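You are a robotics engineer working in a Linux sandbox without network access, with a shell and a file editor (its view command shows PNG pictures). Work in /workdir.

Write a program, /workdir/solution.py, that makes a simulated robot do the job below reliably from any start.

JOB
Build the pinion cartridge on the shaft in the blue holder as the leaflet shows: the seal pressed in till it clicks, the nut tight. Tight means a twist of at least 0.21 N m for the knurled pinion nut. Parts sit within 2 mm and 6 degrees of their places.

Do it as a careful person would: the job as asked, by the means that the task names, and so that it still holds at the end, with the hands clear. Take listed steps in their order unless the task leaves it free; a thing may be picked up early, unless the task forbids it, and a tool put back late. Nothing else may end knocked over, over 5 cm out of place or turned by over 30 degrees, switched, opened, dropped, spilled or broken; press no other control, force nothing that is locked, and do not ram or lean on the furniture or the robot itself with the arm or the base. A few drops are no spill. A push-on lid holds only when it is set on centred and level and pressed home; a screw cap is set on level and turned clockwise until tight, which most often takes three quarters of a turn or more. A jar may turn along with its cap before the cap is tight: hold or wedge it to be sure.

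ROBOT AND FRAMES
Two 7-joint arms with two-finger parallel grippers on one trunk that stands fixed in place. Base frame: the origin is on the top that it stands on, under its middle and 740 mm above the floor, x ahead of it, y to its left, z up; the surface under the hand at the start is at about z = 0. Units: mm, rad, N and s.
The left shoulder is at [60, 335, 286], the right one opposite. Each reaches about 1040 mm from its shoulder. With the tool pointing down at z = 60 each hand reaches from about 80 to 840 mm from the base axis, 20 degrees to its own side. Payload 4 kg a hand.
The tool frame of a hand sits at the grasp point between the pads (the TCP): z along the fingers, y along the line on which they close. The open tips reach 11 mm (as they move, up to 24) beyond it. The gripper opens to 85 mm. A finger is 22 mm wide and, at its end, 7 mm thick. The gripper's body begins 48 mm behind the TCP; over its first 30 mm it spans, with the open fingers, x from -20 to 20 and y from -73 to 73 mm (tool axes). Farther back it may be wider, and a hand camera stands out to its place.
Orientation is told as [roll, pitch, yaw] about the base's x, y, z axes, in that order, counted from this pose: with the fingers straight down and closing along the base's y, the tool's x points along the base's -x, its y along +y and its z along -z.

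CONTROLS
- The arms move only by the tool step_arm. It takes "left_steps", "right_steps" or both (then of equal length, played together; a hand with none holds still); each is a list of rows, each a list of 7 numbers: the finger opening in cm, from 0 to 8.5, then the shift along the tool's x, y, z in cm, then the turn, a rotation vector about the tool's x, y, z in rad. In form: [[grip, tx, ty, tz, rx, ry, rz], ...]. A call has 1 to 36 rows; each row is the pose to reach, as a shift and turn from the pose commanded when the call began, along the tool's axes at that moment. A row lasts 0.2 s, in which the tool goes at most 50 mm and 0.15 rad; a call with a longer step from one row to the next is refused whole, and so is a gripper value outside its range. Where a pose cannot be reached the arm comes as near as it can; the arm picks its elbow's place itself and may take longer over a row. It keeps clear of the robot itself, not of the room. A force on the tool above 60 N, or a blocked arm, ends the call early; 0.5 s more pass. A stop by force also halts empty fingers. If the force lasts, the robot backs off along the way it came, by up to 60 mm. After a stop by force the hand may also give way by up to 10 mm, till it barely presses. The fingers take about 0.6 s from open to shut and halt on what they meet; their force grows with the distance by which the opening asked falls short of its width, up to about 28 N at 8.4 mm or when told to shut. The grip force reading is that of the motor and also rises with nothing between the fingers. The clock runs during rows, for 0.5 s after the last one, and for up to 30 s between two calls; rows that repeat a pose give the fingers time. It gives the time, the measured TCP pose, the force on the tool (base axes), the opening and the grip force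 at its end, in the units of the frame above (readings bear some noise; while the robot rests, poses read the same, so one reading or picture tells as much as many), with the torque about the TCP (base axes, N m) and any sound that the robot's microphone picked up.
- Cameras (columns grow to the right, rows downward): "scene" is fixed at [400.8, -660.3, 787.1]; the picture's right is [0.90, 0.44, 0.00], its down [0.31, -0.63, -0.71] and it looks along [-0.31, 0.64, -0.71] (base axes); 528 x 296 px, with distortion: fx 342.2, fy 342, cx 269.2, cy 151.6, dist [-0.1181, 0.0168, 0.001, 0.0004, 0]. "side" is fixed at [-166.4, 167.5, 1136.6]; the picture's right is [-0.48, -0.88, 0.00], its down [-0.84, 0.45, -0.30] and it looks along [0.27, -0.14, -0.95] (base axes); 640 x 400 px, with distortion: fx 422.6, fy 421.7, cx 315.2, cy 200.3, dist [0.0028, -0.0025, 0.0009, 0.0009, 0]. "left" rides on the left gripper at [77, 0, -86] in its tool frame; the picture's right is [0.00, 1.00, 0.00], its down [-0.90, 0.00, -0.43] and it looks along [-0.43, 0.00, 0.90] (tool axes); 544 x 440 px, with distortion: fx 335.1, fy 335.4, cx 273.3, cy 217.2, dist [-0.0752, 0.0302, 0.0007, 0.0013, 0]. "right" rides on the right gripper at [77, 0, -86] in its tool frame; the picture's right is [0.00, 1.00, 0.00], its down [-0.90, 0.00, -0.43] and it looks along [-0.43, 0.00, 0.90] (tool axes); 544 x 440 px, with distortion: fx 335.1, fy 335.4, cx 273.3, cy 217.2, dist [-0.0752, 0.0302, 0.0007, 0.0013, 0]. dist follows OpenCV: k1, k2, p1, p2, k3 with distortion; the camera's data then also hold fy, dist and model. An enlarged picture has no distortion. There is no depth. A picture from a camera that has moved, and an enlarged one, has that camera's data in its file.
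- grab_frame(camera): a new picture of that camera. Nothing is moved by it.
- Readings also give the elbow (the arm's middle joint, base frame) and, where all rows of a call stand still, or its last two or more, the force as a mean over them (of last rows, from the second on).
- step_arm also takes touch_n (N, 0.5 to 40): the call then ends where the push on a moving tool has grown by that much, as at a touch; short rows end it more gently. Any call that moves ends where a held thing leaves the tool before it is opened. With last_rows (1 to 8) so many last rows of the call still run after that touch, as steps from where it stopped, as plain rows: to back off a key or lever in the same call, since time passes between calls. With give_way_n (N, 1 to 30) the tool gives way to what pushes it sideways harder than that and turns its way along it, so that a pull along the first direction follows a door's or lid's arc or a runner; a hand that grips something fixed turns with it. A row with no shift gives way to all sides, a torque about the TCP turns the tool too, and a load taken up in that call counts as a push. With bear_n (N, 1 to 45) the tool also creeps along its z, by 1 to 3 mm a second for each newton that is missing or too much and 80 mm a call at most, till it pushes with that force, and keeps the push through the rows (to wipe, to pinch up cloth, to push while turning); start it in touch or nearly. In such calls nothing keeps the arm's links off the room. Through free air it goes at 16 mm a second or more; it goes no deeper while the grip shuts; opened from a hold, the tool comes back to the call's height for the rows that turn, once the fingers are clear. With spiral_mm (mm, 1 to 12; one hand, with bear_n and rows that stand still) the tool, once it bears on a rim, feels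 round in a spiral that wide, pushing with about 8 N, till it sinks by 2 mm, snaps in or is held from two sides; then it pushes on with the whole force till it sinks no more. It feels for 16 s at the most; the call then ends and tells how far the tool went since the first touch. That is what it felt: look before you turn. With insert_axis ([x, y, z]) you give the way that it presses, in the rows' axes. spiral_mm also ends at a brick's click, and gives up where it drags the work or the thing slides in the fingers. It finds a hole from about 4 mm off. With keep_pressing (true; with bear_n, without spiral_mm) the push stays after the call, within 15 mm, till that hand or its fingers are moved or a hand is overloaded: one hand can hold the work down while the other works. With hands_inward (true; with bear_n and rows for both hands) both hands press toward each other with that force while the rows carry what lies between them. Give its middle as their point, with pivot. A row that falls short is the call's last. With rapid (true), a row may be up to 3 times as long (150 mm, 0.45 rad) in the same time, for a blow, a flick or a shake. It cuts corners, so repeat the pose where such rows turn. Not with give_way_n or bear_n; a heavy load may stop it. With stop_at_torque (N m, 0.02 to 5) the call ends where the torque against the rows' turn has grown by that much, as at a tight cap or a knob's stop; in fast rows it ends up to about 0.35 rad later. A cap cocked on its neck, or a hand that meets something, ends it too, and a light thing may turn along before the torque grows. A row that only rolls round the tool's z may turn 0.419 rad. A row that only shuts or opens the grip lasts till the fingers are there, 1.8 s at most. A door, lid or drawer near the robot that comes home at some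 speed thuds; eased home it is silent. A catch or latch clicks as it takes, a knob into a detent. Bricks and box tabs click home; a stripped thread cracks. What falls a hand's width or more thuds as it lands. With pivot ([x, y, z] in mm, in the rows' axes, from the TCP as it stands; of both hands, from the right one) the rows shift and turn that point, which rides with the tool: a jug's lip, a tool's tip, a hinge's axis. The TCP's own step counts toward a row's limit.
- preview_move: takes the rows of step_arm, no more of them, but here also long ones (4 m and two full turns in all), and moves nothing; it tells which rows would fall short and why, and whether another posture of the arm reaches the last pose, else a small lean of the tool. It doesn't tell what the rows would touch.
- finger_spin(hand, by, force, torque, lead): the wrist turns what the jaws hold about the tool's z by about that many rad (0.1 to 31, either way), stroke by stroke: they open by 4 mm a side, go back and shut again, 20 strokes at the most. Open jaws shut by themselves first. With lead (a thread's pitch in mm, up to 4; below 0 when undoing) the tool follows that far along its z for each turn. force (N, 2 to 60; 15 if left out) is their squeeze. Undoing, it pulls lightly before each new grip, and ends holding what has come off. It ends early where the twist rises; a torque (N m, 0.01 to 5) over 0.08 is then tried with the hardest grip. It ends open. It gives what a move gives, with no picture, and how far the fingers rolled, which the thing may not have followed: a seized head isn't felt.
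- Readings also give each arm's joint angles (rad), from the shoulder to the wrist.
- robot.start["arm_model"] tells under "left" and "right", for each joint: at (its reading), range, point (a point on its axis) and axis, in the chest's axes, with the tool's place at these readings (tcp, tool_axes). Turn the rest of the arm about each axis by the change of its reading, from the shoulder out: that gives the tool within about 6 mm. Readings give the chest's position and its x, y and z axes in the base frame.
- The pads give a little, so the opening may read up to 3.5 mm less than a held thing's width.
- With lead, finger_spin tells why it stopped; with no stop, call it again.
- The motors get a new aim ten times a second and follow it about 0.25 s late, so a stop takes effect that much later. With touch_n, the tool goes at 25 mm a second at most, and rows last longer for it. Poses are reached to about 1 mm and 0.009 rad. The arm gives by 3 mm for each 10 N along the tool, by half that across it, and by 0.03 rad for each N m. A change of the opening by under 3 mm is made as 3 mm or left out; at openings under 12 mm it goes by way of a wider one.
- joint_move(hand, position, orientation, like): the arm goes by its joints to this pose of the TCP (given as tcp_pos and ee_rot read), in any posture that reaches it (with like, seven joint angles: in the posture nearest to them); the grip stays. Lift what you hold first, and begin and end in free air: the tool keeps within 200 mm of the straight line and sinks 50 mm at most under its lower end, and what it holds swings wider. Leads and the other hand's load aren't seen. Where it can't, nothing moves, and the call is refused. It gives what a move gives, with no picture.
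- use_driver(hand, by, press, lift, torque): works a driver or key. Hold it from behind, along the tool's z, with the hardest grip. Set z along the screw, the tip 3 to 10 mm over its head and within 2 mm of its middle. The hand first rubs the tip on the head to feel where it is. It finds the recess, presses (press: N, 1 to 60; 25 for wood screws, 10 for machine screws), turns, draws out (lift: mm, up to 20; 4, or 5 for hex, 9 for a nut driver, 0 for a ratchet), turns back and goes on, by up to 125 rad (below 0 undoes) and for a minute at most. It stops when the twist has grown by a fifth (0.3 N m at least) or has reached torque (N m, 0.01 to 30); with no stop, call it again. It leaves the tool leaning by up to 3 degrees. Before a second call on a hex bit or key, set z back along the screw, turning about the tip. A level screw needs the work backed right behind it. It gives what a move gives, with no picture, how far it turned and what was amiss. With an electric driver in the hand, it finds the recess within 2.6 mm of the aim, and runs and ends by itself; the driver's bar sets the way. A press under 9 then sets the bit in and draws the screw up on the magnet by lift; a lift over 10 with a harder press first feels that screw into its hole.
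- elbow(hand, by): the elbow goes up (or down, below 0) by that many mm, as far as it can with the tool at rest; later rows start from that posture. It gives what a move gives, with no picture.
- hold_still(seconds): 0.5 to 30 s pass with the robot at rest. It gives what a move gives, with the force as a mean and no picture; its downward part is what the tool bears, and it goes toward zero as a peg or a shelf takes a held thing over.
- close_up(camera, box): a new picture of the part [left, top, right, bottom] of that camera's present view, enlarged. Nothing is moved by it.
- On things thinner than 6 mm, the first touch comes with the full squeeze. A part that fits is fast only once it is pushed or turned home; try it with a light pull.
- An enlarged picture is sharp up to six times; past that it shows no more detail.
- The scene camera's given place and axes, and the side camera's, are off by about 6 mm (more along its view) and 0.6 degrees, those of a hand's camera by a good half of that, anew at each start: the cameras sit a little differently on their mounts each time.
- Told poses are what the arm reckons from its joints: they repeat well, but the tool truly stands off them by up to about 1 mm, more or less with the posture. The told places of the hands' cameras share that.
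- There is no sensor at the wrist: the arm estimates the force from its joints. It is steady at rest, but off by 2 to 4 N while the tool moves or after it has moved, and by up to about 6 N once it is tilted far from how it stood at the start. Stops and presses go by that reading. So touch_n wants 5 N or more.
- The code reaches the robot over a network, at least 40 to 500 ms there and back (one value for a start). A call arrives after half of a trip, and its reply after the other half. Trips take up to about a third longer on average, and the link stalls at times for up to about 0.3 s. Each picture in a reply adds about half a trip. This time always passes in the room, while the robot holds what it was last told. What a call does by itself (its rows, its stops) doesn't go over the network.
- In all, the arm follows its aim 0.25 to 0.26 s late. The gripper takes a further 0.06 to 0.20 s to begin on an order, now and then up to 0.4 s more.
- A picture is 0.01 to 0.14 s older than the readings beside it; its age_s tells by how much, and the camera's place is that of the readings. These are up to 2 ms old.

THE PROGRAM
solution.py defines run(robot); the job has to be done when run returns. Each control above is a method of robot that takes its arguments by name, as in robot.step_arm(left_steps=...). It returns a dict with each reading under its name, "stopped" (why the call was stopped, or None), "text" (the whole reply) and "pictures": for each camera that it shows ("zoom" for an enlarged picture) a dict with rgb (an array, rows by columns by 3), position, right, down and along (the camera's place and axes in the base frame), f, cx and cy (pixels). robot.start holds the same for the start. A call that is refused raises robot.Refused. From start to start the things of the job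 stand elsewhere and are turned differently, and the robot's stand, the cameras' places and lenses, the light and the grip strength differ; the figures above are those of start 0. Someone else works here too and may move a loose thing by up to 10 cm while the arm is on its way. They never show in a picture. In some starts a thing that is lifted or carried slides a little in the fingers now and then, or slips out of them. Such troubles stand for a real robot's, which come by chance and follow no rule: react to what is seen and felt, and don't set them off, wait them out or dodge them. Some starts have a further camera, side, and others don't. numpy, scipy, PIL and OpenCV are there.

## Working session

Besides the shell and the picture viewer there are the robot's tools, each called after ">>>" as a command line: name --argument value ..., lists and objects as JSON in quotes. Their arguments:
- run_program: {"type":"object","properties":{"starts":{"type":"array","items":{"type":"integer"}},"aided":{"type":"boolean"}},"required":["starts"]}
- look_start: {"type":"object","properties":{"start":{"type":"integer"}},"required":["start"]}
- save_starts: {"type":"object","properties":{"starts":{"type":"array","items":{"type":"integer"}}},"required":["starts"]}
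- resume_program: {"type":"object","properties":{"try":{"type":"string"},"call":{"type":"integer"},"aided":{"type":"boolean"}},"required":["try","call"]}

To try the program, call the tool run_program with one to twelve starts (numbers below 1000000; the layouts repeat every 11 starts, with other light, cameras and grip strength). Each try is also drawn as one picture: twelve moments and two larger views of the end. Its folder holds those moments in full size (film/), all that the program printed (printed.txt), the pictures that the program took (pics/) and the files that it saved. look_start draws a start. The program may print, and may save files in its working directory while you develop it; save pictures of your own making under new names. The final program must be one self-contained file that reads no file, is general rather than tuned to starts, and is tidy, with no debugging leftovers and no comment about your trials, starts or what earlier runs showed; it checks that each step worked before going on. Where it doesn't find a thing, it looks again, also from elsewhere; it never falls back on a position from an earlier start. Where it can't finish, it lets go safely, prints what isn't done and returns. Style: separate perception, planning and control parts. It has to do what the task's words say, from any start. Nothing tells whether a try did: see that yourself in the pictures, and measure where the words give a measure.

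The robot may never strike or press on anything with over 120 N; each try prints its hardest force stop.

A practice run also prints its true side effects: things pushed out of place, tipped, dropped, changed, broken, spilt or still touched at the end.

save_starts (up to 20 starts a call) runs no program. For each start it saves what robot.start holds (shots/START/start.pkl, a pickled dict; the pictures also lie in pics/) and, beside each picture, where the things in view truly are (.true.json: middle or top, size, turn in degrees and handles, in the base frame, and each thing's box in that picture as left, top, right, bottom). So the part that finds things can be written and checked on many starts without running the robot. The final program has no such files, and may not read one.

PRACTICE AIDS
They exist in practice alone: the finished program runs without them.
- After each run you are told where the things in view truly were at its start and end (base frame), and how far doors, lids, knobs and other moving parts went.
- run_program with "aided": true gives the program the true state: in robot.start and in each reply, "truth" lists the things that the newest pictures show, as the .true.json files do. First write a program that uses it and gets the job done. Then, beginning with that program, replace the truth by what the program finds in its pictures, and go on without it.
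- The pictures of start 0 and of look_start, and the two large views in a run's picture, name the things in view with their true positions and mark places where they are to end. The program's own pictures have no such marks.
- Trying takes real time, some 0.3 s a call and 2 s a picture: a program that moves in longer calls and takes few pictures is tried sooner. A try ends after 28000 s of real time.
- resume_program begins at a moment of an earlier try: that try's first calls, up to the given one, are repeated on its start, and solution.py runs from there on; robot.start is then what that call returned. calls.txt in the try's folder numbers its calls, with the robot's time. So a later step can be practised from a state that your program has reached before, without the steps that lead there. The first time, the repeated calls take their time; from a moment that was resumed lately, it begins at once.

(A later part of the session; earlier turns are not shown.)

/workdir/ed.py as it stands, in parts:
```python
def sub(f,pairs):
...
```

```bash
cd /workdir && md5sum solution.py old/solution_066.py && ls src && wc -l src/*.py solution.py && cat src/parts.py
```

```text
2ad2668390c65ee87c8cf47e0e505019  solution.py
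2ad2668390c65ee87c8cf47e0e505019  old/solution_066.py
bench.py
control.py
dbg.py
exp1.py
exp10.py
exp11.py
exp12.py
exp13.py
exp14.py
exp15.py
exp16.py
exp17.py
exp18.py
exp19.py
exp2.py
exp20.py
exp21.py
exp22.py
exp23.py
exp24.py
exp3.py
exp4.py
exp5.py
exp6.py
exp7.py
exp8.py
exp9.py
job.py
kin.py
parts.py
plan.py
scout.py
tactics.py
vision.py
   173 src/bench.py
   209 src/control.py
   103 src/dbg.py
   112 src/exp1.py
    31 src/exp10.py
    22 src/exp11.py
    33 src/exp12.py
    25 src/exp13.py
    58 src/exp14.py
     8 src/exp15.py
    63 src/exp16.py
    83 src/exp17.py
    56 src/exp18.py
    31 src/exp19.py
    56 src/exp2.py
    69 src/exp20.py
    34 src/exp21.py
    43 src/exp22.py
    11 src/exp23.py
    11 src/exp24.py
    42 src/exp3.py
    47 src/exp4.py
     8 src/exp5.py
    18 src/exp6.py
     7 src/exp7.py
    37 src/exp8.py
    51 src/exp9.py
   416 src/job.py
   109 src/kin.py
   151 src/parts.py
   250 src/plan.py
   170 src/scout.py
   222 src/tactics.py
   353 src/vision.py
  2045 solution.py
  5157 total
from dataclasses import dataclass, replace
import numpy as np


@dataclass(frozen=True, eq=False)
class Part:
    """A turned part, in mm. Rings, tints and holes are placed by their radius and their height above its foot."""
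    name: str
    radius: float
    height: float
    width: float            # across the place where it is gripped
    hold: float             # height from which the pads touch it
    seat: float             # height of its foot above the bench once it is set on
    ledge: float            # height above which the finger tips have to stay on the way there
    rings: tuple            # circular edges that show from above
    tints: tuple            # colours that show from above
    holes: tuple = ()       # circle of six bolt holes, and the radius of each
    shelf: float = 0.0      # height of the rib on which it is laid out
    bite: float = 1.5       # how far the lower corners of the leaning pads reach below hold
    play: float = 14.0      # how much wider the fingers open to get round it
    squeeze: float = 18.0   # how much narrower than its width the fingers are told to close
    soft: bool = False      # whether it gives way to them
    leans: tuple = (30, 26, 34, 38)     # of the fingers, the best first: at 30 degrees the camera looks down the bore
    hover: float = 138.0    # height of its foot while it is centred on the shaft's tip
    gate: float = 0.0       # height of its foot where the shaft becomes a close fit
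    leeway: float = 0.25    # how far off centre it may be there
    likeness: float = 0.55  # least score of its edges in place, where those of other parts look much the same
    outline: tuple = ()     # corners of its side view
    band: tuple = ()        # heights between which it has its width
    underside: tuple = ()   # circular edges that show when it is upside down, if they differ
    colour: str = 'grey'    # of its underside and its flank
    slant: float = 90.0     # degrees by which its axis is off the upright when it lies on its side
    turn: float = 0.0       # degrees by which it has to be tipped, if it has fallen over
    heading: float = None   # where its top points, if it lies on its side
    askew: bool = False     # whether one side of it rests on something else

    def __hash__(self):
        return hash(self.name)

    def __eq__(self, other):
        return isinstance(other, Part) and self.name == other.name

    @property
    def opening(self):
        return self.width + self.play

    @property
    def fallen(self):
        return bool(self.turn) or self.askew

    @property
    def gripped(self):
        """The opening of the fingers that hold it."""
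        return self.width - self.soft * (self.squeeze - 1)

    @property
    def lowest(self):
        """The height down to which its foot can be taken in the fingers."""
        return max(self.seat - 2, self.ledge + 1.5 + self.bite - self.hold)

    def pinched(self, height):
        """A thin part as it is taken at this height over the bench: from straight above, with the very finger tips."""
        return replace(self, hold=0.5 - min(height, 5), bite=0.5, leans=(0, 5, -5, 10))

    def overhanging(self):
        """A thin part as it is taken at the bench's edge: by the sides of the pads, which reach down past that edge."""
        return replace(self, hold=-9.2, bite=-4.2, leans=(38,))

    @property
    def side_view(self):
        """For each circle of its outline as it lies on its side: radius, way along the bench from the grip, height."""
        radii, along = (np.array(self.outline) - (0, np.mean(self.band))).T
        sin, cos = np.sin(np.radians(self.slant)), np.cos(np.radians(self.slant))
        return np.column_stack([radii, along * sin, along * cos + (radii * sin - along * cos).max()])

    def on_its_side(self):
        radii, along, heights = self.side_view.T
        middle = np.interp(0, along, heights)
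        return replace(self, radius=np.hypot(radii, along).max(), height=(heights + radii).max(), hold=middle - 8,
                       bite=3.7, play=14, leans=(30, 45, 15, -30, -15, 0), turn=75, heading=0.0,
                       tints=((3, middle + self.width / 2, self.colour),))

    def upside_down(self):
        radius, level = max(self.outline)
        only_a_rib = all(self.height - z < 3 for r, z in self.outline if r == radius)
        hold = 0.2 if only_a_rib else max(self.height - level - 5, 3)
        return replace(self, rings=self.underside, width=2 * radius, hold=hold, bite=min(hold, 2),
                       play=min(14, 85 - 2 * radius), leans=(-47,), turn=112,
                       tints=((*np.mean(self.underside[:2], 0), self.colour),))

    def after_a_fall(self):
        """The ways in which it can come to lie."""
        ways = [self, self.upside_down()] if self.underside else [self]
        return ways + [replace(way, askew=True) for way in ways] + ([self.on_its_side()] if self.outline else [])


THIN_LEANS = (30, 26, 34, 38, 18, 44, 10)

SHIM = Part('brass shim', radius=19, height=1, width=38, hold=-5.5, seat=38, ledge=38,
            rings=((12.9, 1), (18.9, 1)), tints=((16, 1, 'brass'),),
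            shelf=15, leans=THIN_LEANS, gate=70, likeness=0.33)
# A taper squeezes out of the pads, so the large cone is taken by the rib round its foot.
LARGE_CONE = Part('large bearing cone', radius=25, height=16, width=50, hold=0.2, seat=39, ledge=38,
                  rings=((13.54, 16), (16.58, 16), (19.4, 14)), tints=((15, 16, 'grey'), (18.4, 14, 'brass')),
                  bite=0.2, play=8, gate=70, likeness=0.45,
                  outline=((25, 0), (25, 2.5), (19.4, 14), (16.6, 16)), band=(0, 2.5),
                  underside=((13.5, 16), (24.9, 16)))
LARGE_CUP = Part('large bearing cup', radius=26, height=13, width=52, hold=3.5, seat=42, ledge=38,
                 rings=((19.97, 13), (25.03, 13)), tints=((22.5, 13, 'grey'),), leeway=0.4, likeness=0.6,
                 outline=((26, 0), (26, 13)), band=(0, 13), underside=((22.95, 13), (25.4, 13)))
SLEEVE = Part('spacer sleeve', radius=16.5, height=22, width=33, hold=7.5, seat=55, ledge=55,
              rings=((13.68, 22), (16.2, 22)), tints=((14.8, 22, 'grey'),), leeway=0.4, likeness=0.63,
              outline=((16.5, 0), (16.5, 22)), band=(0, 22))
CAGE = Part('bearing cage', radius=41, height=59, width=59, hold=39.5, seat=44, ledge=52,
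            rings=((26.2, 59), (29.4, 59)), tints=((27.8, 59, 'grey'), (24, 40, 'red')), holes=(36, 8, 3.25),
            leeway=0.4, outline=((41, 0), (41, 8), (29.5, 8), (29.5, 59)), band=(8, 51), slant=102.7,
            underside=((26.2, 59), (40.9, 59)), colour='red')
SMALL_CUP = Part('small bearing cup', radius=23.5, height=12, width=47, hold=5, seat=78, ledge=103,
                 rings=((20.45, 12), (23.05, 12)), tints=((21.7, 12, 'grey'),), hover=102.5, leeway=0.2, likeness=0.76,
                 outline=((23.5, 0), (23.5, 12)), band=(0, 12), underside=((17.6, 12), (22.6, 12)))
SMALL_CONE = Part('small bearing cone', radius=22.6, height=15.5, width=45, hold=8, seat=77, ledge=103,
                  rings=((11, 15.7), (22.75, 15.7)), tints=((14, 15, 'grey'),), gate=115, likeness=0.58,
                  outline=((15.3, 0), (17.4, 2), (22.6, 13), (22.6, 15.5)), band=(8, 15.5), slant=65,
                  underside=((10.7, 15.5), (15.3, 15.5), (17.4, 13.5)))
SLINGER = Part('oil slinger', radius=21, height=2, width=42, hold=-5, seat=92.7, ledge=103,
               rings=((10.38, 2), (20.85, 2)), tints=((15.5, 2, 'grey'),),
               shelf=15, leans=THIN_LEANS, gate=115, likeness=0.45)
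SEAL = Part('oil seal', radius=28, height=13, width=56, hold=3.5, seat=97, ledge=103,
            rings=((20, 10), (28, 10)), tints=((24, 10, 'green'),), squeeze=13, soft=True, leeway=0.4,
            outline=((25, 0), (25, 7), (28, 7), (28, 10)), band=(0, 10),
            underside=((16.2, 12.5), (24.15, 12.5), (27.9, 5.3)), colour='green')
FLANGE = Part('drive flange', radius=28, height=25, width=56, hold=15.5, seat=94, ledge=105,
              rings=((10.45, 25), (27.75, 25)), tints=((15, 25, 'grey'),), holes=(22.1, 25, 3.15),
              bite=2.5, leeway=0.4, likeness=0.52,
              outline=((18, 0), (18, 15), (28, 15), (28, 25)), band=(15, 25), slant=56,
              underside=((10.45, 25), (16, 25), (27.75, 10)))
WASHER = Part('washer', radius=15, height=3, width=30, hold=-4.5, seat=119, ledge=119,
              rings=((7.8, 3), (14.7, 3)), tints=((11, 3, 'grey'),), shelf=15, leans=THIN_LEANS, leeway=0.4)
NUT = Part('nut', radius=16, height=16, width=32, hold=6.5, seat=129.5, ledge=122,
           rings=((7.26, 16), (15.1, 16)), tints=((11, 16, 'brass'),), bite=3.5, leeway=0.4,
           outline=((12, 0), (12, 4), (16, 4), (16, 16)), band=(4, 16),
           underside=((7.8, 16), (11.7, 16)), colour='brass')
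LEAFLET_ORDER = (SHIM, LARGE_CONE, LARGE_CUP, SLEEVE, CAGE, SMALL_CUP, SMALL_CONE, SLINGER, SEAL, FLANGE, WASHER, NUT)

SHAFT_TOP = 132.0
SHAFT_STEPS = ((7, 132), (10, 116), (12.5, 71))     # radius and top of the thread, the splines and the journal
TIP_RINGS = ((5.6, 0.0), (6.95, -1.35))     # both edges of the chamfer; in shadow only the outer one shows
SPLINE_RIDGE = (9.2, 116.0)
HOLDER_SIDE = 100.0
NUT_PITCH = 1.5
NUT_TIGHT = 121.5
```

```bash
cd /workdir && cat t70.py && echo ------- && cat t72.py && echo ------- && cat src/exp18.py && echo ---- && cat t67.py && cat ed.py
```

```text
from t67 import *
ways=FLANGE.after_a_fall()
print([(w.turn,w.askew) for w in ways])
ims=[]
for n in (403,408,418,424,429,434,439,446,450,456,461,467,471,477,496,507,519,524):
    v=V('66_4003',n); c=np.array([65.,204,0]); o=[]
    for w in ways:
        p,f,s=recognise(v,c,[w]); o.append('%.2f(z%.0f)'%(s,f[2]))
    fit=locate(v,ways[1].rings,c,12,(0,),rise=6)
    print(n,v.eye.round(0),*o,fit.foot.round(1),fit.ring_match.round(2))
    if n in (408,418,424,434,507,519):
        im=v.rgb.astype(np.uint8).copy(); k=2; im=cv2.resize(im,None,fx=k,fy=k,interpolation=cv2.INTER_CUBIC)
        for r,z in ways[1].rings:
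            for p in v.project(fit.foot+r*circle(24)+z*UP): cv2.circle(im,tuple(((p+.5)*k).astype(int)),2,(255,0,0),-1)
        m=((v.project(fit.foot+12*UP)+.5)*k).astype(int); ims.append(im[max(m[1]-300,0):m[1]+300,max(m[0]-300,0):m[0]+300])
from mr import mont
mont(ims,3,size=(600,600))
-------
from t67 import *
for n in (388,392):
    v=V('66_4003',n); f=locate(v,FLANGE.rings,np.array([21.,126,0]),10,(0,),rise=10); print(n,f.foot.round(1),f.ring_match.round(2))
vs=[V('66_4003',n) for n in (403,408,418,424,429,434,439,446,450,456,461,471,496,507,519,524)]
for rings in (((11.0,25),(14.9,24),(27.75,8)),((11.1,25),(15.0,24),(27.8,8)),((11.1,25),(14.0,25),(27.8,8)),((11.1,25),(14.0,25),(15,24),(27.8,8)),((14.0,25),(27.8,8)),((11.1,25),(27.8,8))):
    fs=[locate(v,rings,np.array([65.,205,0]),12,(0,),rise=6) for v in vs]
    print(rings,np.mean([f.ring_match for f in fs],0).round(2),np.min([f.ring_match for f in fs],0).round(2),np.round([f.match for f in fs],2),np.mean([f.foot[2] for f in fs]).round(1))
-------
def tip(job, robot, lying, foot):
    bench = job.bench
    bench.note(lying, foot)
    stances = job.tactics.carry(lying, foot, job.scout.mounts)
    arm, _ = job.pick(lying, stances)
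    log('   held', arm.width, np.degrees(arm.lean))
    job.tip_up(arm)
    x = arm.axes[:, 1]
    return np.arctan2(-x[0], x[1])



def true_of(job, robot, part):
    arm = job.scout.next_outlook(np.array([job.bench.last_places[part] + 10 * UP]), np.ones(1))
    job.scout.look(arm)
    return robot.truth[NAMES[part]]


def lay(job, robot, part, how):
    bench = job.bench
    first = replace(part, hold=max(np.mean(part.band) - 6, 2.5), leans=(-45,), turn=90 if how != 'far' else 112, bite=2.5)
    if part is LARGE_CONE:
        first = replace(part, leans=(-30,), turn=112)
    yaw = tip(job, robot, first, bench.places[part])
    if how == 'inv':
        t = true_of(job, robot, part)
        way = np.array([np.cos(yaw), np.sin(yaw), 0])
        foot = np.array(t['centre']) * [1, 1, 0] + (np.mean(part.band) - part.height / 2) * way
        tip(job, robot, replace(part.on_its_side(), heading=yaw + np.pi, turn=85), foot)


def run(robot):
    robot = spy(robot)
    job = Job(robot)
    resume(job, robot, list(job.steps()))
    bench = job.bench
    for part, how in CASES:
        try:
            lay(job, robot, part, how)
        except Trouble as e:
            log('TROUBLE laying', part.name, e)
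            job.empty_hands()
        bench.dropped.add(part)
        log('CASE', part.name, how, robot.n)

        def step():
            arm, _ = job.fetch(part)
            job.set_down(arm, bench.last_places[part])
        ok = job.persist('recover', step)
        t = robot.truth[NAMES[part]]
        log('RESULT', part.name, how, ok, robot.n, t['centre'], t['tilt'])
        bench.dropped.discard(part)


ATTEMPTS = 3
CASES = [(NUT, 'inv'), (SLEEVE, 'side'), (FLANGE, 'far'), (SMALL_CUP, 'inv'), (LARGE_CUP, 'side'), (CAGE, 'side'), (CAGE, 'inv')]
----
from vt import *
import json,vision,sys; vision.log=lambda *a:None
from PIL import Image
def V(d,n,kind='zoom'):
    f=glob.glob(rundir(d)+'/pics/%03d_*.json'%n)[0]
    j=json.load(open(f)); j['rgb']=np.array(Image.open(f[:-4]+'png').convert('RGB')); return View(j)
def mid(v,z):
    h,w=v.rgb.shape[:2]; r=v.axes@[(w/2-v.lens["cx"])/v.lens["f"],(h/2-v.lens["cy"])/v.lens["f"],1]; return v.eye+r*(v.eye[2]-z)/-r[2]
if __name__=='__main__':
  for part,ns in ((SHIM,(69,73,76,80,84,87,91,119,123,126)),(SMALL_CONE,(355,358,361,368,371,374,383,394,397,400))):
    for n in ns:
        v=V('62_3005',n); c=mid(v,138+part.height)
        held=locate(v,part.rings,c-part.height*UP,8,(0,-4,4),rise=4,sway=0.05)
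        tip=locate(v.through(part,held.foot),TIP_RINGS,held.foot*[1,1,0]+132*UP,3,rise=0.3)
        print(n,v.eye.round(1),np.degrees(np.arccos(-v.axes[2,2])).round(1),'held',held.foot.round(2),np.degrees(held.tilt).round(1),held.ring_match.round(2),'tip',tip.foot[:2].round(2),tip.ring_match.round(2),'miss',(tip.foot-held.foot)[:2].round(2))
def sub(f,pairs):
    t=open('/workdir/src/%s.py'%f).read()
    for a,b in pairs:
        if isinstance(a,tuple):
            i=t.index(a[0]); j=t.index(a[1],i) if a[1] else len(t)
            t=t[:i]+b+t[j:]
        else:
            assert t.count(a)==1,(f,a,t.count(a))
            t=t.replace(a,b)
    open('/workdir/src/%s.py'%f,'w').write(t)
```

```bash
cd /workdir && python3 - <<'E'
from ed import sub
sub('parts',[("""              outline=((18, 0), (18, 15), (28, 15), (28, 25)), band=(15, 25), slant=56,
              underside=((10.45, 25), (16, 25), (27.75, 10)))""",
"""              outline=((15, 1), (15, 17), (28, 17), (28, 25)), band=(17, 25), slant=51,
              underside=((11.1, 25), (14, 25), (27.8, 8)))""")])
E
cat vt.py | head -30; python3 t70.py; cat src/job.py
```

```text
import sys; sys.path.insert(0,'/workdir/src')
from mr import *; from vision import *
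def view_of(p,mount=np.zeros(6)):
    h=p['camera']
    if h not in HANDS: return View(p)
    return View(p,camera_pose(np.array(p['reading'][h+'_tcp_pos']),from_rpy(p['reading'][h+'_ee_rot']),mount))
def draw(im,v,rings,s,col=(255,0,255)):
    for r,z in rings:
        uv=v.project((r*circle(36)+z*UP)@tilted(s.tilt).T+s.foot)
        for u in uv: cv2.circle(im,(int(round(u[0]*8)),int(round(u[1]*8))),4,col,-1,cv2.LINE_AA,3)
[(0.0, False), (112, False), (0.0, True), (112, True), (75, False)]
403 [111. 166. 366.] 0.13(z3) 1.01(z-3) 0.40(z13) 0.34(z1) 0.57(z0) [ 63.6 206.1  -3.4] [0.99 0.97 0.93]
408 [101. 186. 387.] 0.43(z6) 1.03(z-4) 0.35(z10) 0.09(z6) 0.55(z0) [ 63.3 205.9  -3.8] [0.99 0.99 0.96]
418 [  6. 169. 410.] 0.06(z5) 1.02(z-3) 0.37(z16) 0.24(z4) 0.53(z0) [ 63.5 204.9  -3.3] [0.99 0.98 0.91]
424 [330. 153. 407.] 0.12(z-1) 0.82(z1) -0.38(z10) 0.00(z5) 0.53(z0) [ 66.7 207.    1.4] [0.88 0.56 0.82]
429 [183. 219. 400.] 0.05(z4) 0.98(z-2) -0.29(z15) 0.12(z7) 0.64(z0) [ 64.4 206.2  -1.7] [0.98 0.91 0.86]
434 [ 62. 223. 246.] 0.15(z-6) 0.76(z-2) 0.03(z6) 0.04(z4) 0.55(z0) [ 66.  204.8  -1.9] [0.51 0.78 0.79]
439 [ 44. 212. 247.] 0.12(z1) 0.80(z-3) 0.10(z4) 0.08(z4) 0.49(z0) [ 64.7 205.3  -3. ] [0.8  0.63 0.81]
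446 [164. 120. 419.] 0.11(z3) 0.97(z0) -0.00(z8) 0.11(z6) 0.68(z0) [ 64.7 206.2   0.3] [0.96 0.93 0.78]
450 [ 54. 214. 247.] 0.05(z1) 0.74(z-1) 0.02(z6) 0.05(z5) 0.53(z0) [ 65.6 205.3  -1.2] [0.72 0.68 0.61]
456 [126. 164. 404.] 0.10(z4) 1.01(z-4) 0.39(z16) 0.35(z1) 0.60(z0) [ 64.6 206.7  -3.7] [0.99 0.97 0.93]
461 [ 49. 212. 247.] 0.05(z2) 0.81(z-2) 0.02(z9) 0.14(z3) 0.50(z0) [ 65.1 205.3  -2.2] [0.88 0.74 0.64]
467 [ 78.  94. 391.] 0.10(z2) 0.98(z-1) -0.01(z9) 0.10(z6) 0.65(z0) [ 65.3 206.2  -0.9] [0.97 0.89 0.87]
471 [ 49. 212. 247.] 0.06(z1) 0.76(z-3) 0.01(z5) 0.09(z4) 0.52(z0) [ 65.6 205.   -3.4] [0.77 0.64 0.71]
477 [ 40. 138. 400.] 0.41(z-5) 1.00(z-2) 0.37(z15) 0.55(z2) 0.52(z0) [ 64.5 205.9  -1.8] [0.99 0.97 0.85]
496 [ 48. 214. 247.] 0.07(z1) 0.77(z-3) 0.01(z5) 0.12(z3) 0.48(z0) [ 65.6 204.9  -2.9] [0.73 0.68 0.74]
507 [ 40. 198. 247.] 0.12(z1) 0.80(z-2) 0.09(z4) 0.04(z6) 0.60(z0) [ 64.3 205.1  -1.6] [0.74 0.64 0.83]
519 [-39. 182. 346.] 0.02(z2) 1.03(z-4) -0.25(z10) 0.15(z4) 0.62(z0) [ 65.3 205.2  -3.5] [0.99 0.98 0.97]
524 [ 59. 223. 247.] 0.08(z2) 1.03(z-4) 0.02(z12) 0.09(z5) 0.52(z0) [ 66.4 203.   -3.6] [0.99 0.97 0.96]
from contextlib import suppress
from functools import partial
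from scout import *

ATTEMPTS = 12
CLEAR_HEIGHT = 195.0    # the TCP's height at which fingers and part are clear of the shaft
TIP_PRESS = 2.2         # how far finger tips that have to reach the bench are aimed below it
LEAST_PINCH = 3.0       # the finger tips ride over a thinner part that lies on the bench
SLIDE_LAG = 0.22        # share of the way by which a part that is slid stays behind the finger tips
PRESS_OPENING = 42.0
SEAL_FORCES = (24, 32, 40)
NUT_TORQUES = (0.3, 0.25)


class Job:
    """Builds the cartridge step by step; each step checks its result and raises Trouble where it failed."""

    def __init__(self, robot):
        self.planner = Planner(robot.start)
        self.arms = {hand: Arm(robot, self.planner, hand) for hand in HANDS}
        self.bench = Bench(self.planner)
        self.tactics = Tactics(self.planner, self.bench)
        self.scout = Scout(robot, self.planner, self.arms, self.bench, self.tactics)

    def steps(self):
        yield 'find the holder and the parts', self.survey
        for part in LEAFLET_ORDER:
            yield f'fit the {part.name}', partial(self.fit, part)
            if part is SEAL:
                yield 'press the seal in', self.press_seal
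        yield 'tighten the nut', self.tighten

    def persist(self, name, step):
        """Try a step till it works, each time another way; returns whether it did."""
        self.planner.missed.clear()
        for attempt in range(ATTEMPTS):
            self.planner.whim = 0.6 * min(attempt, 7)
            try:
                step()
                return True
            except Exception as trouble:    # whatever the fault, the hands have to let go safely
                print(f'Trying to {name}: {trouble}.')
                log('TROUBLE', name, trouble, '' if isinstance(trouble, Trouble) else traceback.format_exc())  # dbg
                self.empty_hands()
        return False

    def survey(self):
        self.scout.search(LEAFLET_ORDER)
        if self.bench.tip is None or len(self.bench.places) < len(LEAFLET_ORDER) - 1:
            raise Trouble('not everything was found')
        self.bench.close_survey()

    def fit(self, part):
        """Bring a part to the shaft, unless it has got there already, and see that it lies in its place."""
        bench, camera = self.bench, None
        if not bench.left_near_shaft(part):
            arm, phase = self.fetch(part)
            self.mount(arm, part, phase)
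            camera = arm if abs(arm.lean - LOOK_LEANS[0]) < 0.16 else None
        if not self.inspect(part, part.seat, camera):
            if not bench.is_threaded(part):
                bench.dropped.add(part)
                self.scout.search([part])
            if part in bench.places:
                raise Trouble('it has fallen beside the shaft')
            self.nudge(part)
        bench.dropped.discard(part)
        bench.fitted.append(part)
        bench.update()

    def fetch(self, part):
        """Get the part into a hand, held so that it can go on the shaft."""
        bench, ready = self.bench, self.scout.mounts
        for _ in range(6):
            self.scout.search([part])
            if part not in bench.places:
                bench.dropped.add(part)
                raise Trouble('it was not found')
            lying = self.examine(part) if part in bench.dropped else part
            if part.shelf and (lying.askew or bench.places[part][2] < part.shelf - 4):
                self.back_on_rib(lying)
                continue
            stances = self.tactics.carry(lying, bench.places[part], ready)
            if lying.askew or all(map(self.planner.misses, stances)):
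                self.relocate(lying)
            elif lying.turn:
                self.tip_up(self.pick(lying, stances)[0])
            else:
                return self.pick(part, stances)
        raise Trouble('it could not be laid so that a hand can take it')

    def examine(self, part):
        """Look at a loose part from straight above; notes and returns it as it lies."""
        bench, foot = self.bench, self.bench.places[part]
        arm, _ = self.scout.reach(self.tactics.above(bench.as_it_lies(part), self.scout.mounts), 60)
        view = self.scout.look(arm, foot + part.height / 2 * UP, part.radius + 22)
        lying, seen, score = recognise(view, foot, bench.ways_to_lie([part]))
        log('examined', lying.turn, lying.heading, seen, score)  # dbg
        if score < 0.5:
            bench.forget(part)
            raise Trouble('it is no longer where it was')
        bench.note(lying, seen if lying.askew else view.level(seen, foot[2]))
        return lying

    def tip_up(self, arm):
        """Tip a fallen part up with the wrist, and let it settle on the bench."""
        part = arm.part
        stances, spot = self.tactics.settle(arm.hand, part, arm.lean)
        _, stance = self.scout.take(stances)
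        log('settle', stance.yaw, stance.lean, stance.cost, spot)  # dbg
        arm.move(stance.points[2] + (part.radius + 8) * UP)
        arm.feel(stance.points[2])
        arm.release()
        self.bench.last_places[part] = spot
        arm.move(arm.aim - 60 * arm.axes[:, 2] + 10 * UP, speed=60)

    def relocate(self, part):
        """Move a part that lies awkwardly to a better spot: by another grip, or else by its bore."""
        stances, spot = self.tactics.relay(part, self.scout.mounts)
        log('RELAY', spot)  # dbg
        if not all(map(self.planner.misses, stances)):
            return self.set_down(self.pick(part, stances)[0], spot)
        if part.shelf or part.heading is not None:
            raise Trouble('no hand can get round it')
        part = self.examine(part)
        stances, spot = self.tactics.drag(part, self.scout.mounts)
        arm, stance = self.scout.reach(stances, 0)
        log('DRAG', arm.hand, stance.yaw, stance.lean, stance.cost, spot)  # dbg
        self.bench.forget(part)
        arm.move(stance.points[1] + 12 * UP)
        if arm.feel(stance.points[1]):
            raise Trouble('the finger tips did not find its bore')
        arm.move(stance.points[2], speed=30)
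        arm.move(stance.points[3])
        self.bench.last_places[part] = spot

    def back_on_rib(self, part):
        """Lay a thin part that has fallen on the bench back on its rib; the thinnest are taken at the bench's edge."""
        rib = self.bench.first_places[part]
        if part.height < LEAST_PINCH and not part.askew:
            hand, part = self.slide_to_edge(part), part.overhanging()
            stances = self.tactics.at_edge(hand, part, self.bench.places[part])
        else:
            part = part.pinched(self.bench.places[part][2])
            stances = self.tactics.shift(part, rib, np.radians(part.leans), self.scout.mounts)
        self.set_down(self.pick(part, stances)[0], rib)

    def slide_to_edge(self, part):
        """Slide a flat part till almost half of it overhangs the bench; returns the hand that has felt the edge."""
        bench, stroke = self.bench, self.tactics.stroke
        for stop in self.tactics.way_out(part):
            foot = bench.places[part]
            self.slide(part, stop, stroke(part, foot, stop + SLIDE_LAG * (stop - foot)) or stroke(part, foot, stop))
        felt, lane = self.feel_edge(part), bench.places[part][1]
        for _ in range(10):
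            foot = bench.places[part]
            if bench.from_edge(foot) < 1.7:
                return felt.hand
            stop = bench.by_edge(lane, max(bench.from_edge(foot) - 45, 0.9))
            self.slide(part, stop, stroke(part, foot, stop, [felt.hand], [felt.yaw]))
        raise Trouble("it did not get to the bench's edge")

    def slide(self, part, stop, stances):
        """Press both finger tips on a flat part and draw it toward the stop."""
        bench, planned = self.bench, self.bench.places[part]
        arm, stance = self.scout.reach(stances, SLIDE_OPENING)
        self.sight_loose(arm, part, 14)
        top = stance.points[1] + bench.places[part] - planned
        arm.move(top + 6 * UP)
        arm.feel(top - 5 * UP)
        arm.bear(10, arm.line(np.append(stance.points[2][:2], arm.aim[2]), speed=30, eased=True))
        arm.rise(stance.points[3][2], speed=60)
        bench.note(part, stop)
        self.sight_loose(arm, part, 22)
        log('SLID', arm.hand, stance.yaw, stop, bench.places[part])  # dbg

    def feel_edge(self, part):
        """Find the bench's edge beyond a part with the sides of the fingers; returns the stance that felt it."""
        bench = self.bench
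        arm, stance = self.scout.reach(self.tactics.feel_for_edge(part, bench.places[part]), part.opening)
        on_top = arm.feel(stance.points[1], speed=22)
        if on_top or not arm.feel(stance.points[2], speed=15):
            bench.edge += bench.outward * (60 if on_top else -60)
            raise Trouble("the bench's edge is not where it was expected")
        side = arm.tcp - PAD_HALF_WIDTH * arm.axes[:, 0]
        bench.edge = side[0] - side[2] * arm.axes[0, 2] / arm.axes[2, 2]
        log('EDGE', bench.edge, arm.hand, arm.tcp)  # dbg
        arm.rise(stance.points[0][2])
        return stance

    def sight_loose(self, arm, part, within):
        """Look at a part that lies under the hand, and note its exact place."""
        bench, foot = self.bench, self.bench.places[part]
        view = self.scout.look(arm, foot + part.height * UP, part.radius + within + 2)
        seen = locate(view, part.rings, foot, within, (0, -foot[2]) if foot[2] else (0,), rise=5)
        log('loose', seen.foot, seen.match, seen.ring_match)  # dbg
        if seen.match < 0.5:
            bench.forget(part)
            raise Trouble('it is no longer where it was')
        other_level = arm.hand in self.scout.mounts and abs(seen.foot[2] - foot[2]) > 4
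        bench.note(part, view.level(seen.foot, max(seen.foot[2], 0) if other_level else foot[2]))
        return view, seen

    def pick(self, part, stances):
        """Take a loose part; returns the arm and the turn from the tool's yaw to the part's bolt holes."""
        bench, phase = self.bench, 0.0
        arm, stance = self.scout.reach(stances, part.opening)
        log('pick', arm.hand, stance.yaw, stance.lean, stance.cost, stance.postures[0])  # dbg
        # A fallen part has just been examined, from a better side than this stance has of it.
        if not part.fallen:
            view, seen = self.sight_loose(arm, part, 14)
            phase = hole_phase(view, part, seen)[0] - stance.yaw if part.holes else 0.0
        foot = bench.places[part]
        hold = foot + hold_offset(stance.turns[0], stance.lean, part)
        arm.move(hold + (part.height - part.hold + 12) * UP)
        press = TIP_PRESS * (abs(foot[2] + part.hold - part.bite) < 0.5)
        if not arm.descend(hold - press * UP, hold[2] + 1.5):
            bench.forget_around(hold)
            raise Trouble('the fingers met something on the way down')
        if not part.fallen:
            self.sight_loose(arm, part, 6)
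        if np.linalg.norm(bench.places[part] - foot) > (2.5 if arm.hand in self.scout.mounts else 4):
            raise Trouble('it has shifted between the fingers')
        bench.forget(part)
        arm.grasp(part, stance.lean)
        arm.move(hold + 15 * UP, speed=30)
        arm.move(stance.points[0], speed=80)
        return arm, phase

    def set_down(self, arm, spot):
        """Put the held part down gently on a free spot."""
        part = arm.part
        _, stance = self.scout.take(self.tactics.on_bench(arm.hand, part, spot, [arm.lean]))
        arm.move(stance.points[1] + 5 * UP)
        arm.feel(stance.points[2] - 1.5 * UP)
        arm.release()
        self.bench.note(part, spot)
        arm.move(stance.points[0])

    def sight_held(self, arm, part):
        """The held part, and the shaft's tip seen through its bore."""
        foot = arm.tcp - hold_offset(arm.axes, arm.lean, part)
        view = self.scout.look(arm, foot + part.height * UP, min(part.radius, 30) + 7)
        squash = arm.axes @ np.diag([1, (arm.width + 1) / part.width if part.soft else 1, 1]) @ arm.axes.T
        held = locate(view.unsquashed(foot, squash), part.rings, foot, 6, (0, -4), rise=2.5, sway=0.02)
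        held.foot = foot + squash @ (held.foot - foot)
        tip = locate(view.through(part, held.foot), TIP_RINGS, self.bench.tip, 3, rise=0.3)
        log('held', held.foot - foot, np.degrees(held.tilt), held.match, 'tip', tip.foot, tip.match)  # dbg
        return view, held, tip

    def align(self, arm, part, height, least_match):
        """Centre the held part on the shaft with its foot at this height; returns its last sighting."""
        bench = self.bench
        for count in range(7):
            view, held, tip = self.sight_held(arm, part)
            if held.match < least_match:
                raise Trouble('it does not sit in the fingers as it should')
            bench.note_tip(tip)
            miss = (bench.centre_for(part) - held.foot) * [1, 1, 0]
            turn = wrap(bench.phase - hole_phase(view, part, held)[0], SIXTH) if part is FLANGE else 0.0
            log('miss', miss, np.degrees(turn))  # dbg
            centred = max(np.linalg.norm(miss), 13 * abs(turn)) < part.leeway + 0.06 * count
            if centred and (tip.match > 0.55 or count > 1) and held.foot[2] < height + 6:
                return held
            (aim, axes), = arm.arc(held.foot, [turn])
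            aim = aim + 0.75 * miss + (height - held.foot[2]) * UP
            # Each correction ends with the same short descent, so that the joints' play is taken up as on the way down.
            descent = [(aim + rise * UP, axes) for rise in (3, 0)]
            arm.follow(arm.line(aim + 6 * UP, axes, speed=40, eased=True) + descent)
        raise Trouble('it could not be centred on the shaft')

    def lower(self, arm, part):
        """Feel the held part down the shaft; where it catches, centre it anew and ease it past."""
        height, least_match = part.hover, 0.45
        for count in range(4):
            held = self.align(arm, part, height, least_match)
            if held.foot[2] < part.lowest + 3.5:
                return
            above, least_match = arm.tcp[2] - held.foot[2], max(least_match, held.match - 0.2)
            if part.gate:
                arm.feel(np.append(arm.aim[:2], min(part.gate + 2.5 + above, arm.aim[2])))
                arm.wind(part.gate - 2.5 + above, 0.8)
                log('wound', arm.tcp[2] - above, arm.force)  # dbg
            for stir in (0, 0.6, 1.2)[:count + 1]:
                if stir:
                    arm.follow(arm.stirring(self.bench.axis, stir))
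                arm.feel(np.append(arm.aim[:2], part.lowest + above))
                caught = arm.tcp[2] - above
                log('down', caught, 'wanted', part.lowest, arm.force)  # dbg
                if caught < max(part.lowest, part.seat) + 2.5:
                    return
            height = caught + 3 if caught > 110 else part.hover
            arm.rise(height + above, speed=40)
        raise Trouble('it does not go down the shaft')

    def mount(self, arm, part, phase):
        """Carry the held part over the shaft, lower it to its place and let go."""
        bench = self.bench
        yaws = bench.phase - phase + SIXTH * np.arange(6) if part.holes else ALL_YAWS
        _, stance = self.scout.take(self.tactics.on_shaft(arm.hand, part, yaws, [arm.lean]))
        log('mount', stance.yaw, stance.cost, stance.postures[0])  # dbg
        arm.move(stance.points[0] - 24 * UP, speed=80)
        self.lower(arm, part)
        self.sight_held(arm, part)  # dbg
        if part is NUT:
            arm.follow(arm.arc(bench.axis + arm.aim - arm.tcp, np.linspace(0, -NUT_FIRST_TURN, 15)[1:]))
        arm.release()
        bench.last_places[part] = bench.axis
        arm.move(np.append(arm.aim[:2], max(arm.aim[2] + 20, 150)))

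    def inspect(self, part, seat, arm=None):
        """Look down on the shaft, by default with the nearest camera; returns whether the part lies at this height."""
        bench = self.bench
        if arm is None:
            arm, _ = self.scout.take(self.tactics.over_shaft(self.scout.mounts, (170,), 85), 85)
        view = self.scout.look(arm, bench.axis + (seat + part.height) * UP, min(part.radius, 30) + 10)
        arm.rise(CLEAR_HEIGHT)
        bench.note_tip(locate(view, TIP_RINGS, bench.tip, 4, rise=0.3))
        phase, clear = spline_phase(view, bench.tip)
        if clear > 0.2 and LEAFLET_ORDER.index(part) < LEAFLET_ORDER.index(FLANGE):
            bench.phase = phase
        if part is CAGE:
            bench.note_mouth(locate(view, CAGE.rings, bench.axis + seat * UP, 3, rise=0.5))
        log('inspect', part.name, 'tip', bench.tip, np.degrees(phase), clear, bench.mouth)  # dbg
        return lies_on(view, part, bench.axis + seat * UP)

    def nudge(self, part):
        """Ease down a part that hangs on the shaft, with a light, stirring push of both finger tips."""
        bench, top = self.bench, part.seat + part.rings[0][1]
        opening = 33 if part is SMALL_CUP else max(part.rings[0][0] + part.rings[-1][0] - 6, 27)
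        arm, stance = self.scout.take(self.tactics.over_shaft(
            self.scout.mounts, (170, top - 5, top - 5), opening, (0, 0, -NUDGE_TURN)), opening)
        arm.move(np.append(arm.aim[:2], arm.aim[2] - 170 + min(SHAFT_TOP + part.height + 4, 170)))
        if not arm.feel(stance.points[1], speed=22):
            bench.last_places[part] = bench.tip
            raise Trouble('it is not on the shaft')
        log('nudge touch', arm.tcp[2] - stance.points[1][2] - 5)  # dbg
        arm.bear(min(8 + 12 * self.planner.whim, 30), arm.stirring(bench.axis, 0.8, -NUDGE_TURN))
        proud = arm.tcp[2] - stance.points[1][2] - 5
        log('nudged', proud, arm.force)  # dbg
        arm.rise(stance.points[0][2])
        if not (self.inspect(part, part.seat, arm) or abs(proud) < 1.5 and bench.is_threaded(part)):
            raise Trouble('it does not lie in its place')

    def press_seal(self):
        """Push on the seal's rim with both finger tips, harder and harder till it clicks."""
        top = SEAL.seat + SEAL.rings[0][1]
        arm, stance = self.scout.take(
            self.tactics.over_shaft(self.scout.mounts, (170, top + 8, top - 5), PRESS_OPENING), PRESS_OPENING)
        arm.move(stance.points[1])
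        arm.feel(stance.points[2])
        for force in SEAL_FORCES:
            if not self.clicked():
                arm.bear(force)
                log('pressed', force, arm.tcp[2] - stance.points[2][2] + top - 5, arm.sounds)  # dbg
        arm.rise(CLEAR_HEIGHT)
        if not self.clicked():
            raise Trouble('no click was heard')

    def clicked(self):
        return any('snap' in arm.sounds for arm in self.arms.values())

    def tighten(self):
        """Run the nut down, stroke by stroke, till the wrist feels the torque twice with the nut at the bottom."""
        arm, stance = self.scout.take(self.tactics.round_nut(self.scout.mounts), NUT.width + 16)
        log('spin', arm.hand, stance.yaw, stance.lean, stance.cost, stance.postures[1])  # dbg
        turned, stops = 0.0, 0
        while stops < 2 and turned < 60:
            arm.move(stance.points[1], stance.turns[1], spin=0.7)
            rolled, stopped = arm.spin(2.3 if stance.lean else 7.0, NUT_TORQUES[turned > 44])
            turned, stops = turned + max(rolled, 0.5), stops + 1 if stopped else 0
            log('spun', rolled, stopped, turned, nut_truth(self))  # dbg
        arm.rise(CLEAR_HEIGHT)
        if stops < 2:
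            raise Trouble('it did not get tight')
        if not self.inspect(NUT, NUT_TIGHT):
            raise Trouble('it is not down on the washer')

    def empty_hands(self):
        """Put down what the hands still hold, and lift them clear."""
        bench = self.bench
        for arm in self.arms.values():
            part = arm.part
            with suppress(Trouble):
                if part and arm.holds(part):
                    arm.rise(CLEAR_HEIGHT, speed=60)
                    for spot in [bench.last_places[part], *bench.free_spots(part, arm.tcp)[:12:3]]:
                        if self.tactics.on_bench(arm.hand, part, spot, [arm.lean]):
                            self.set_down(arm, spot)
                            break
            if arm.part:
                bench.dropped.add(part)
                bench.last_places[part] = arm.tcp - hold_offset(arm.axes, arm.lean, part)
                arm.release()
            elif arm.width > arm.opening + 2:
                arm.grip(arm.width + 14)
            with suppress(Trouble):
                arm.rise(CLEAR_HEIGHT)

    def stand_clear(self):
        self.empty_hands()
        for arm in self.arms.values():
            with suppress(Trouble):
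                arm.rise(CLEAR_HEIGHT + 70)


def run(robot):
    robot = spy(robot)  # dbg
    job = Job(robot)
    steps = list(job.steps())
    steps = resume(job, robot, steps)  # dbg
    while steps and job.persist(*steps[0]):
        checkpoint(job, robot, steps)  # dbg
        del steps[0]
    job.stand_clear()
    print('Not done: ' + ', '.join(name for name, _ in steps) + '.' if steps else 'The cartridge is built.')
```

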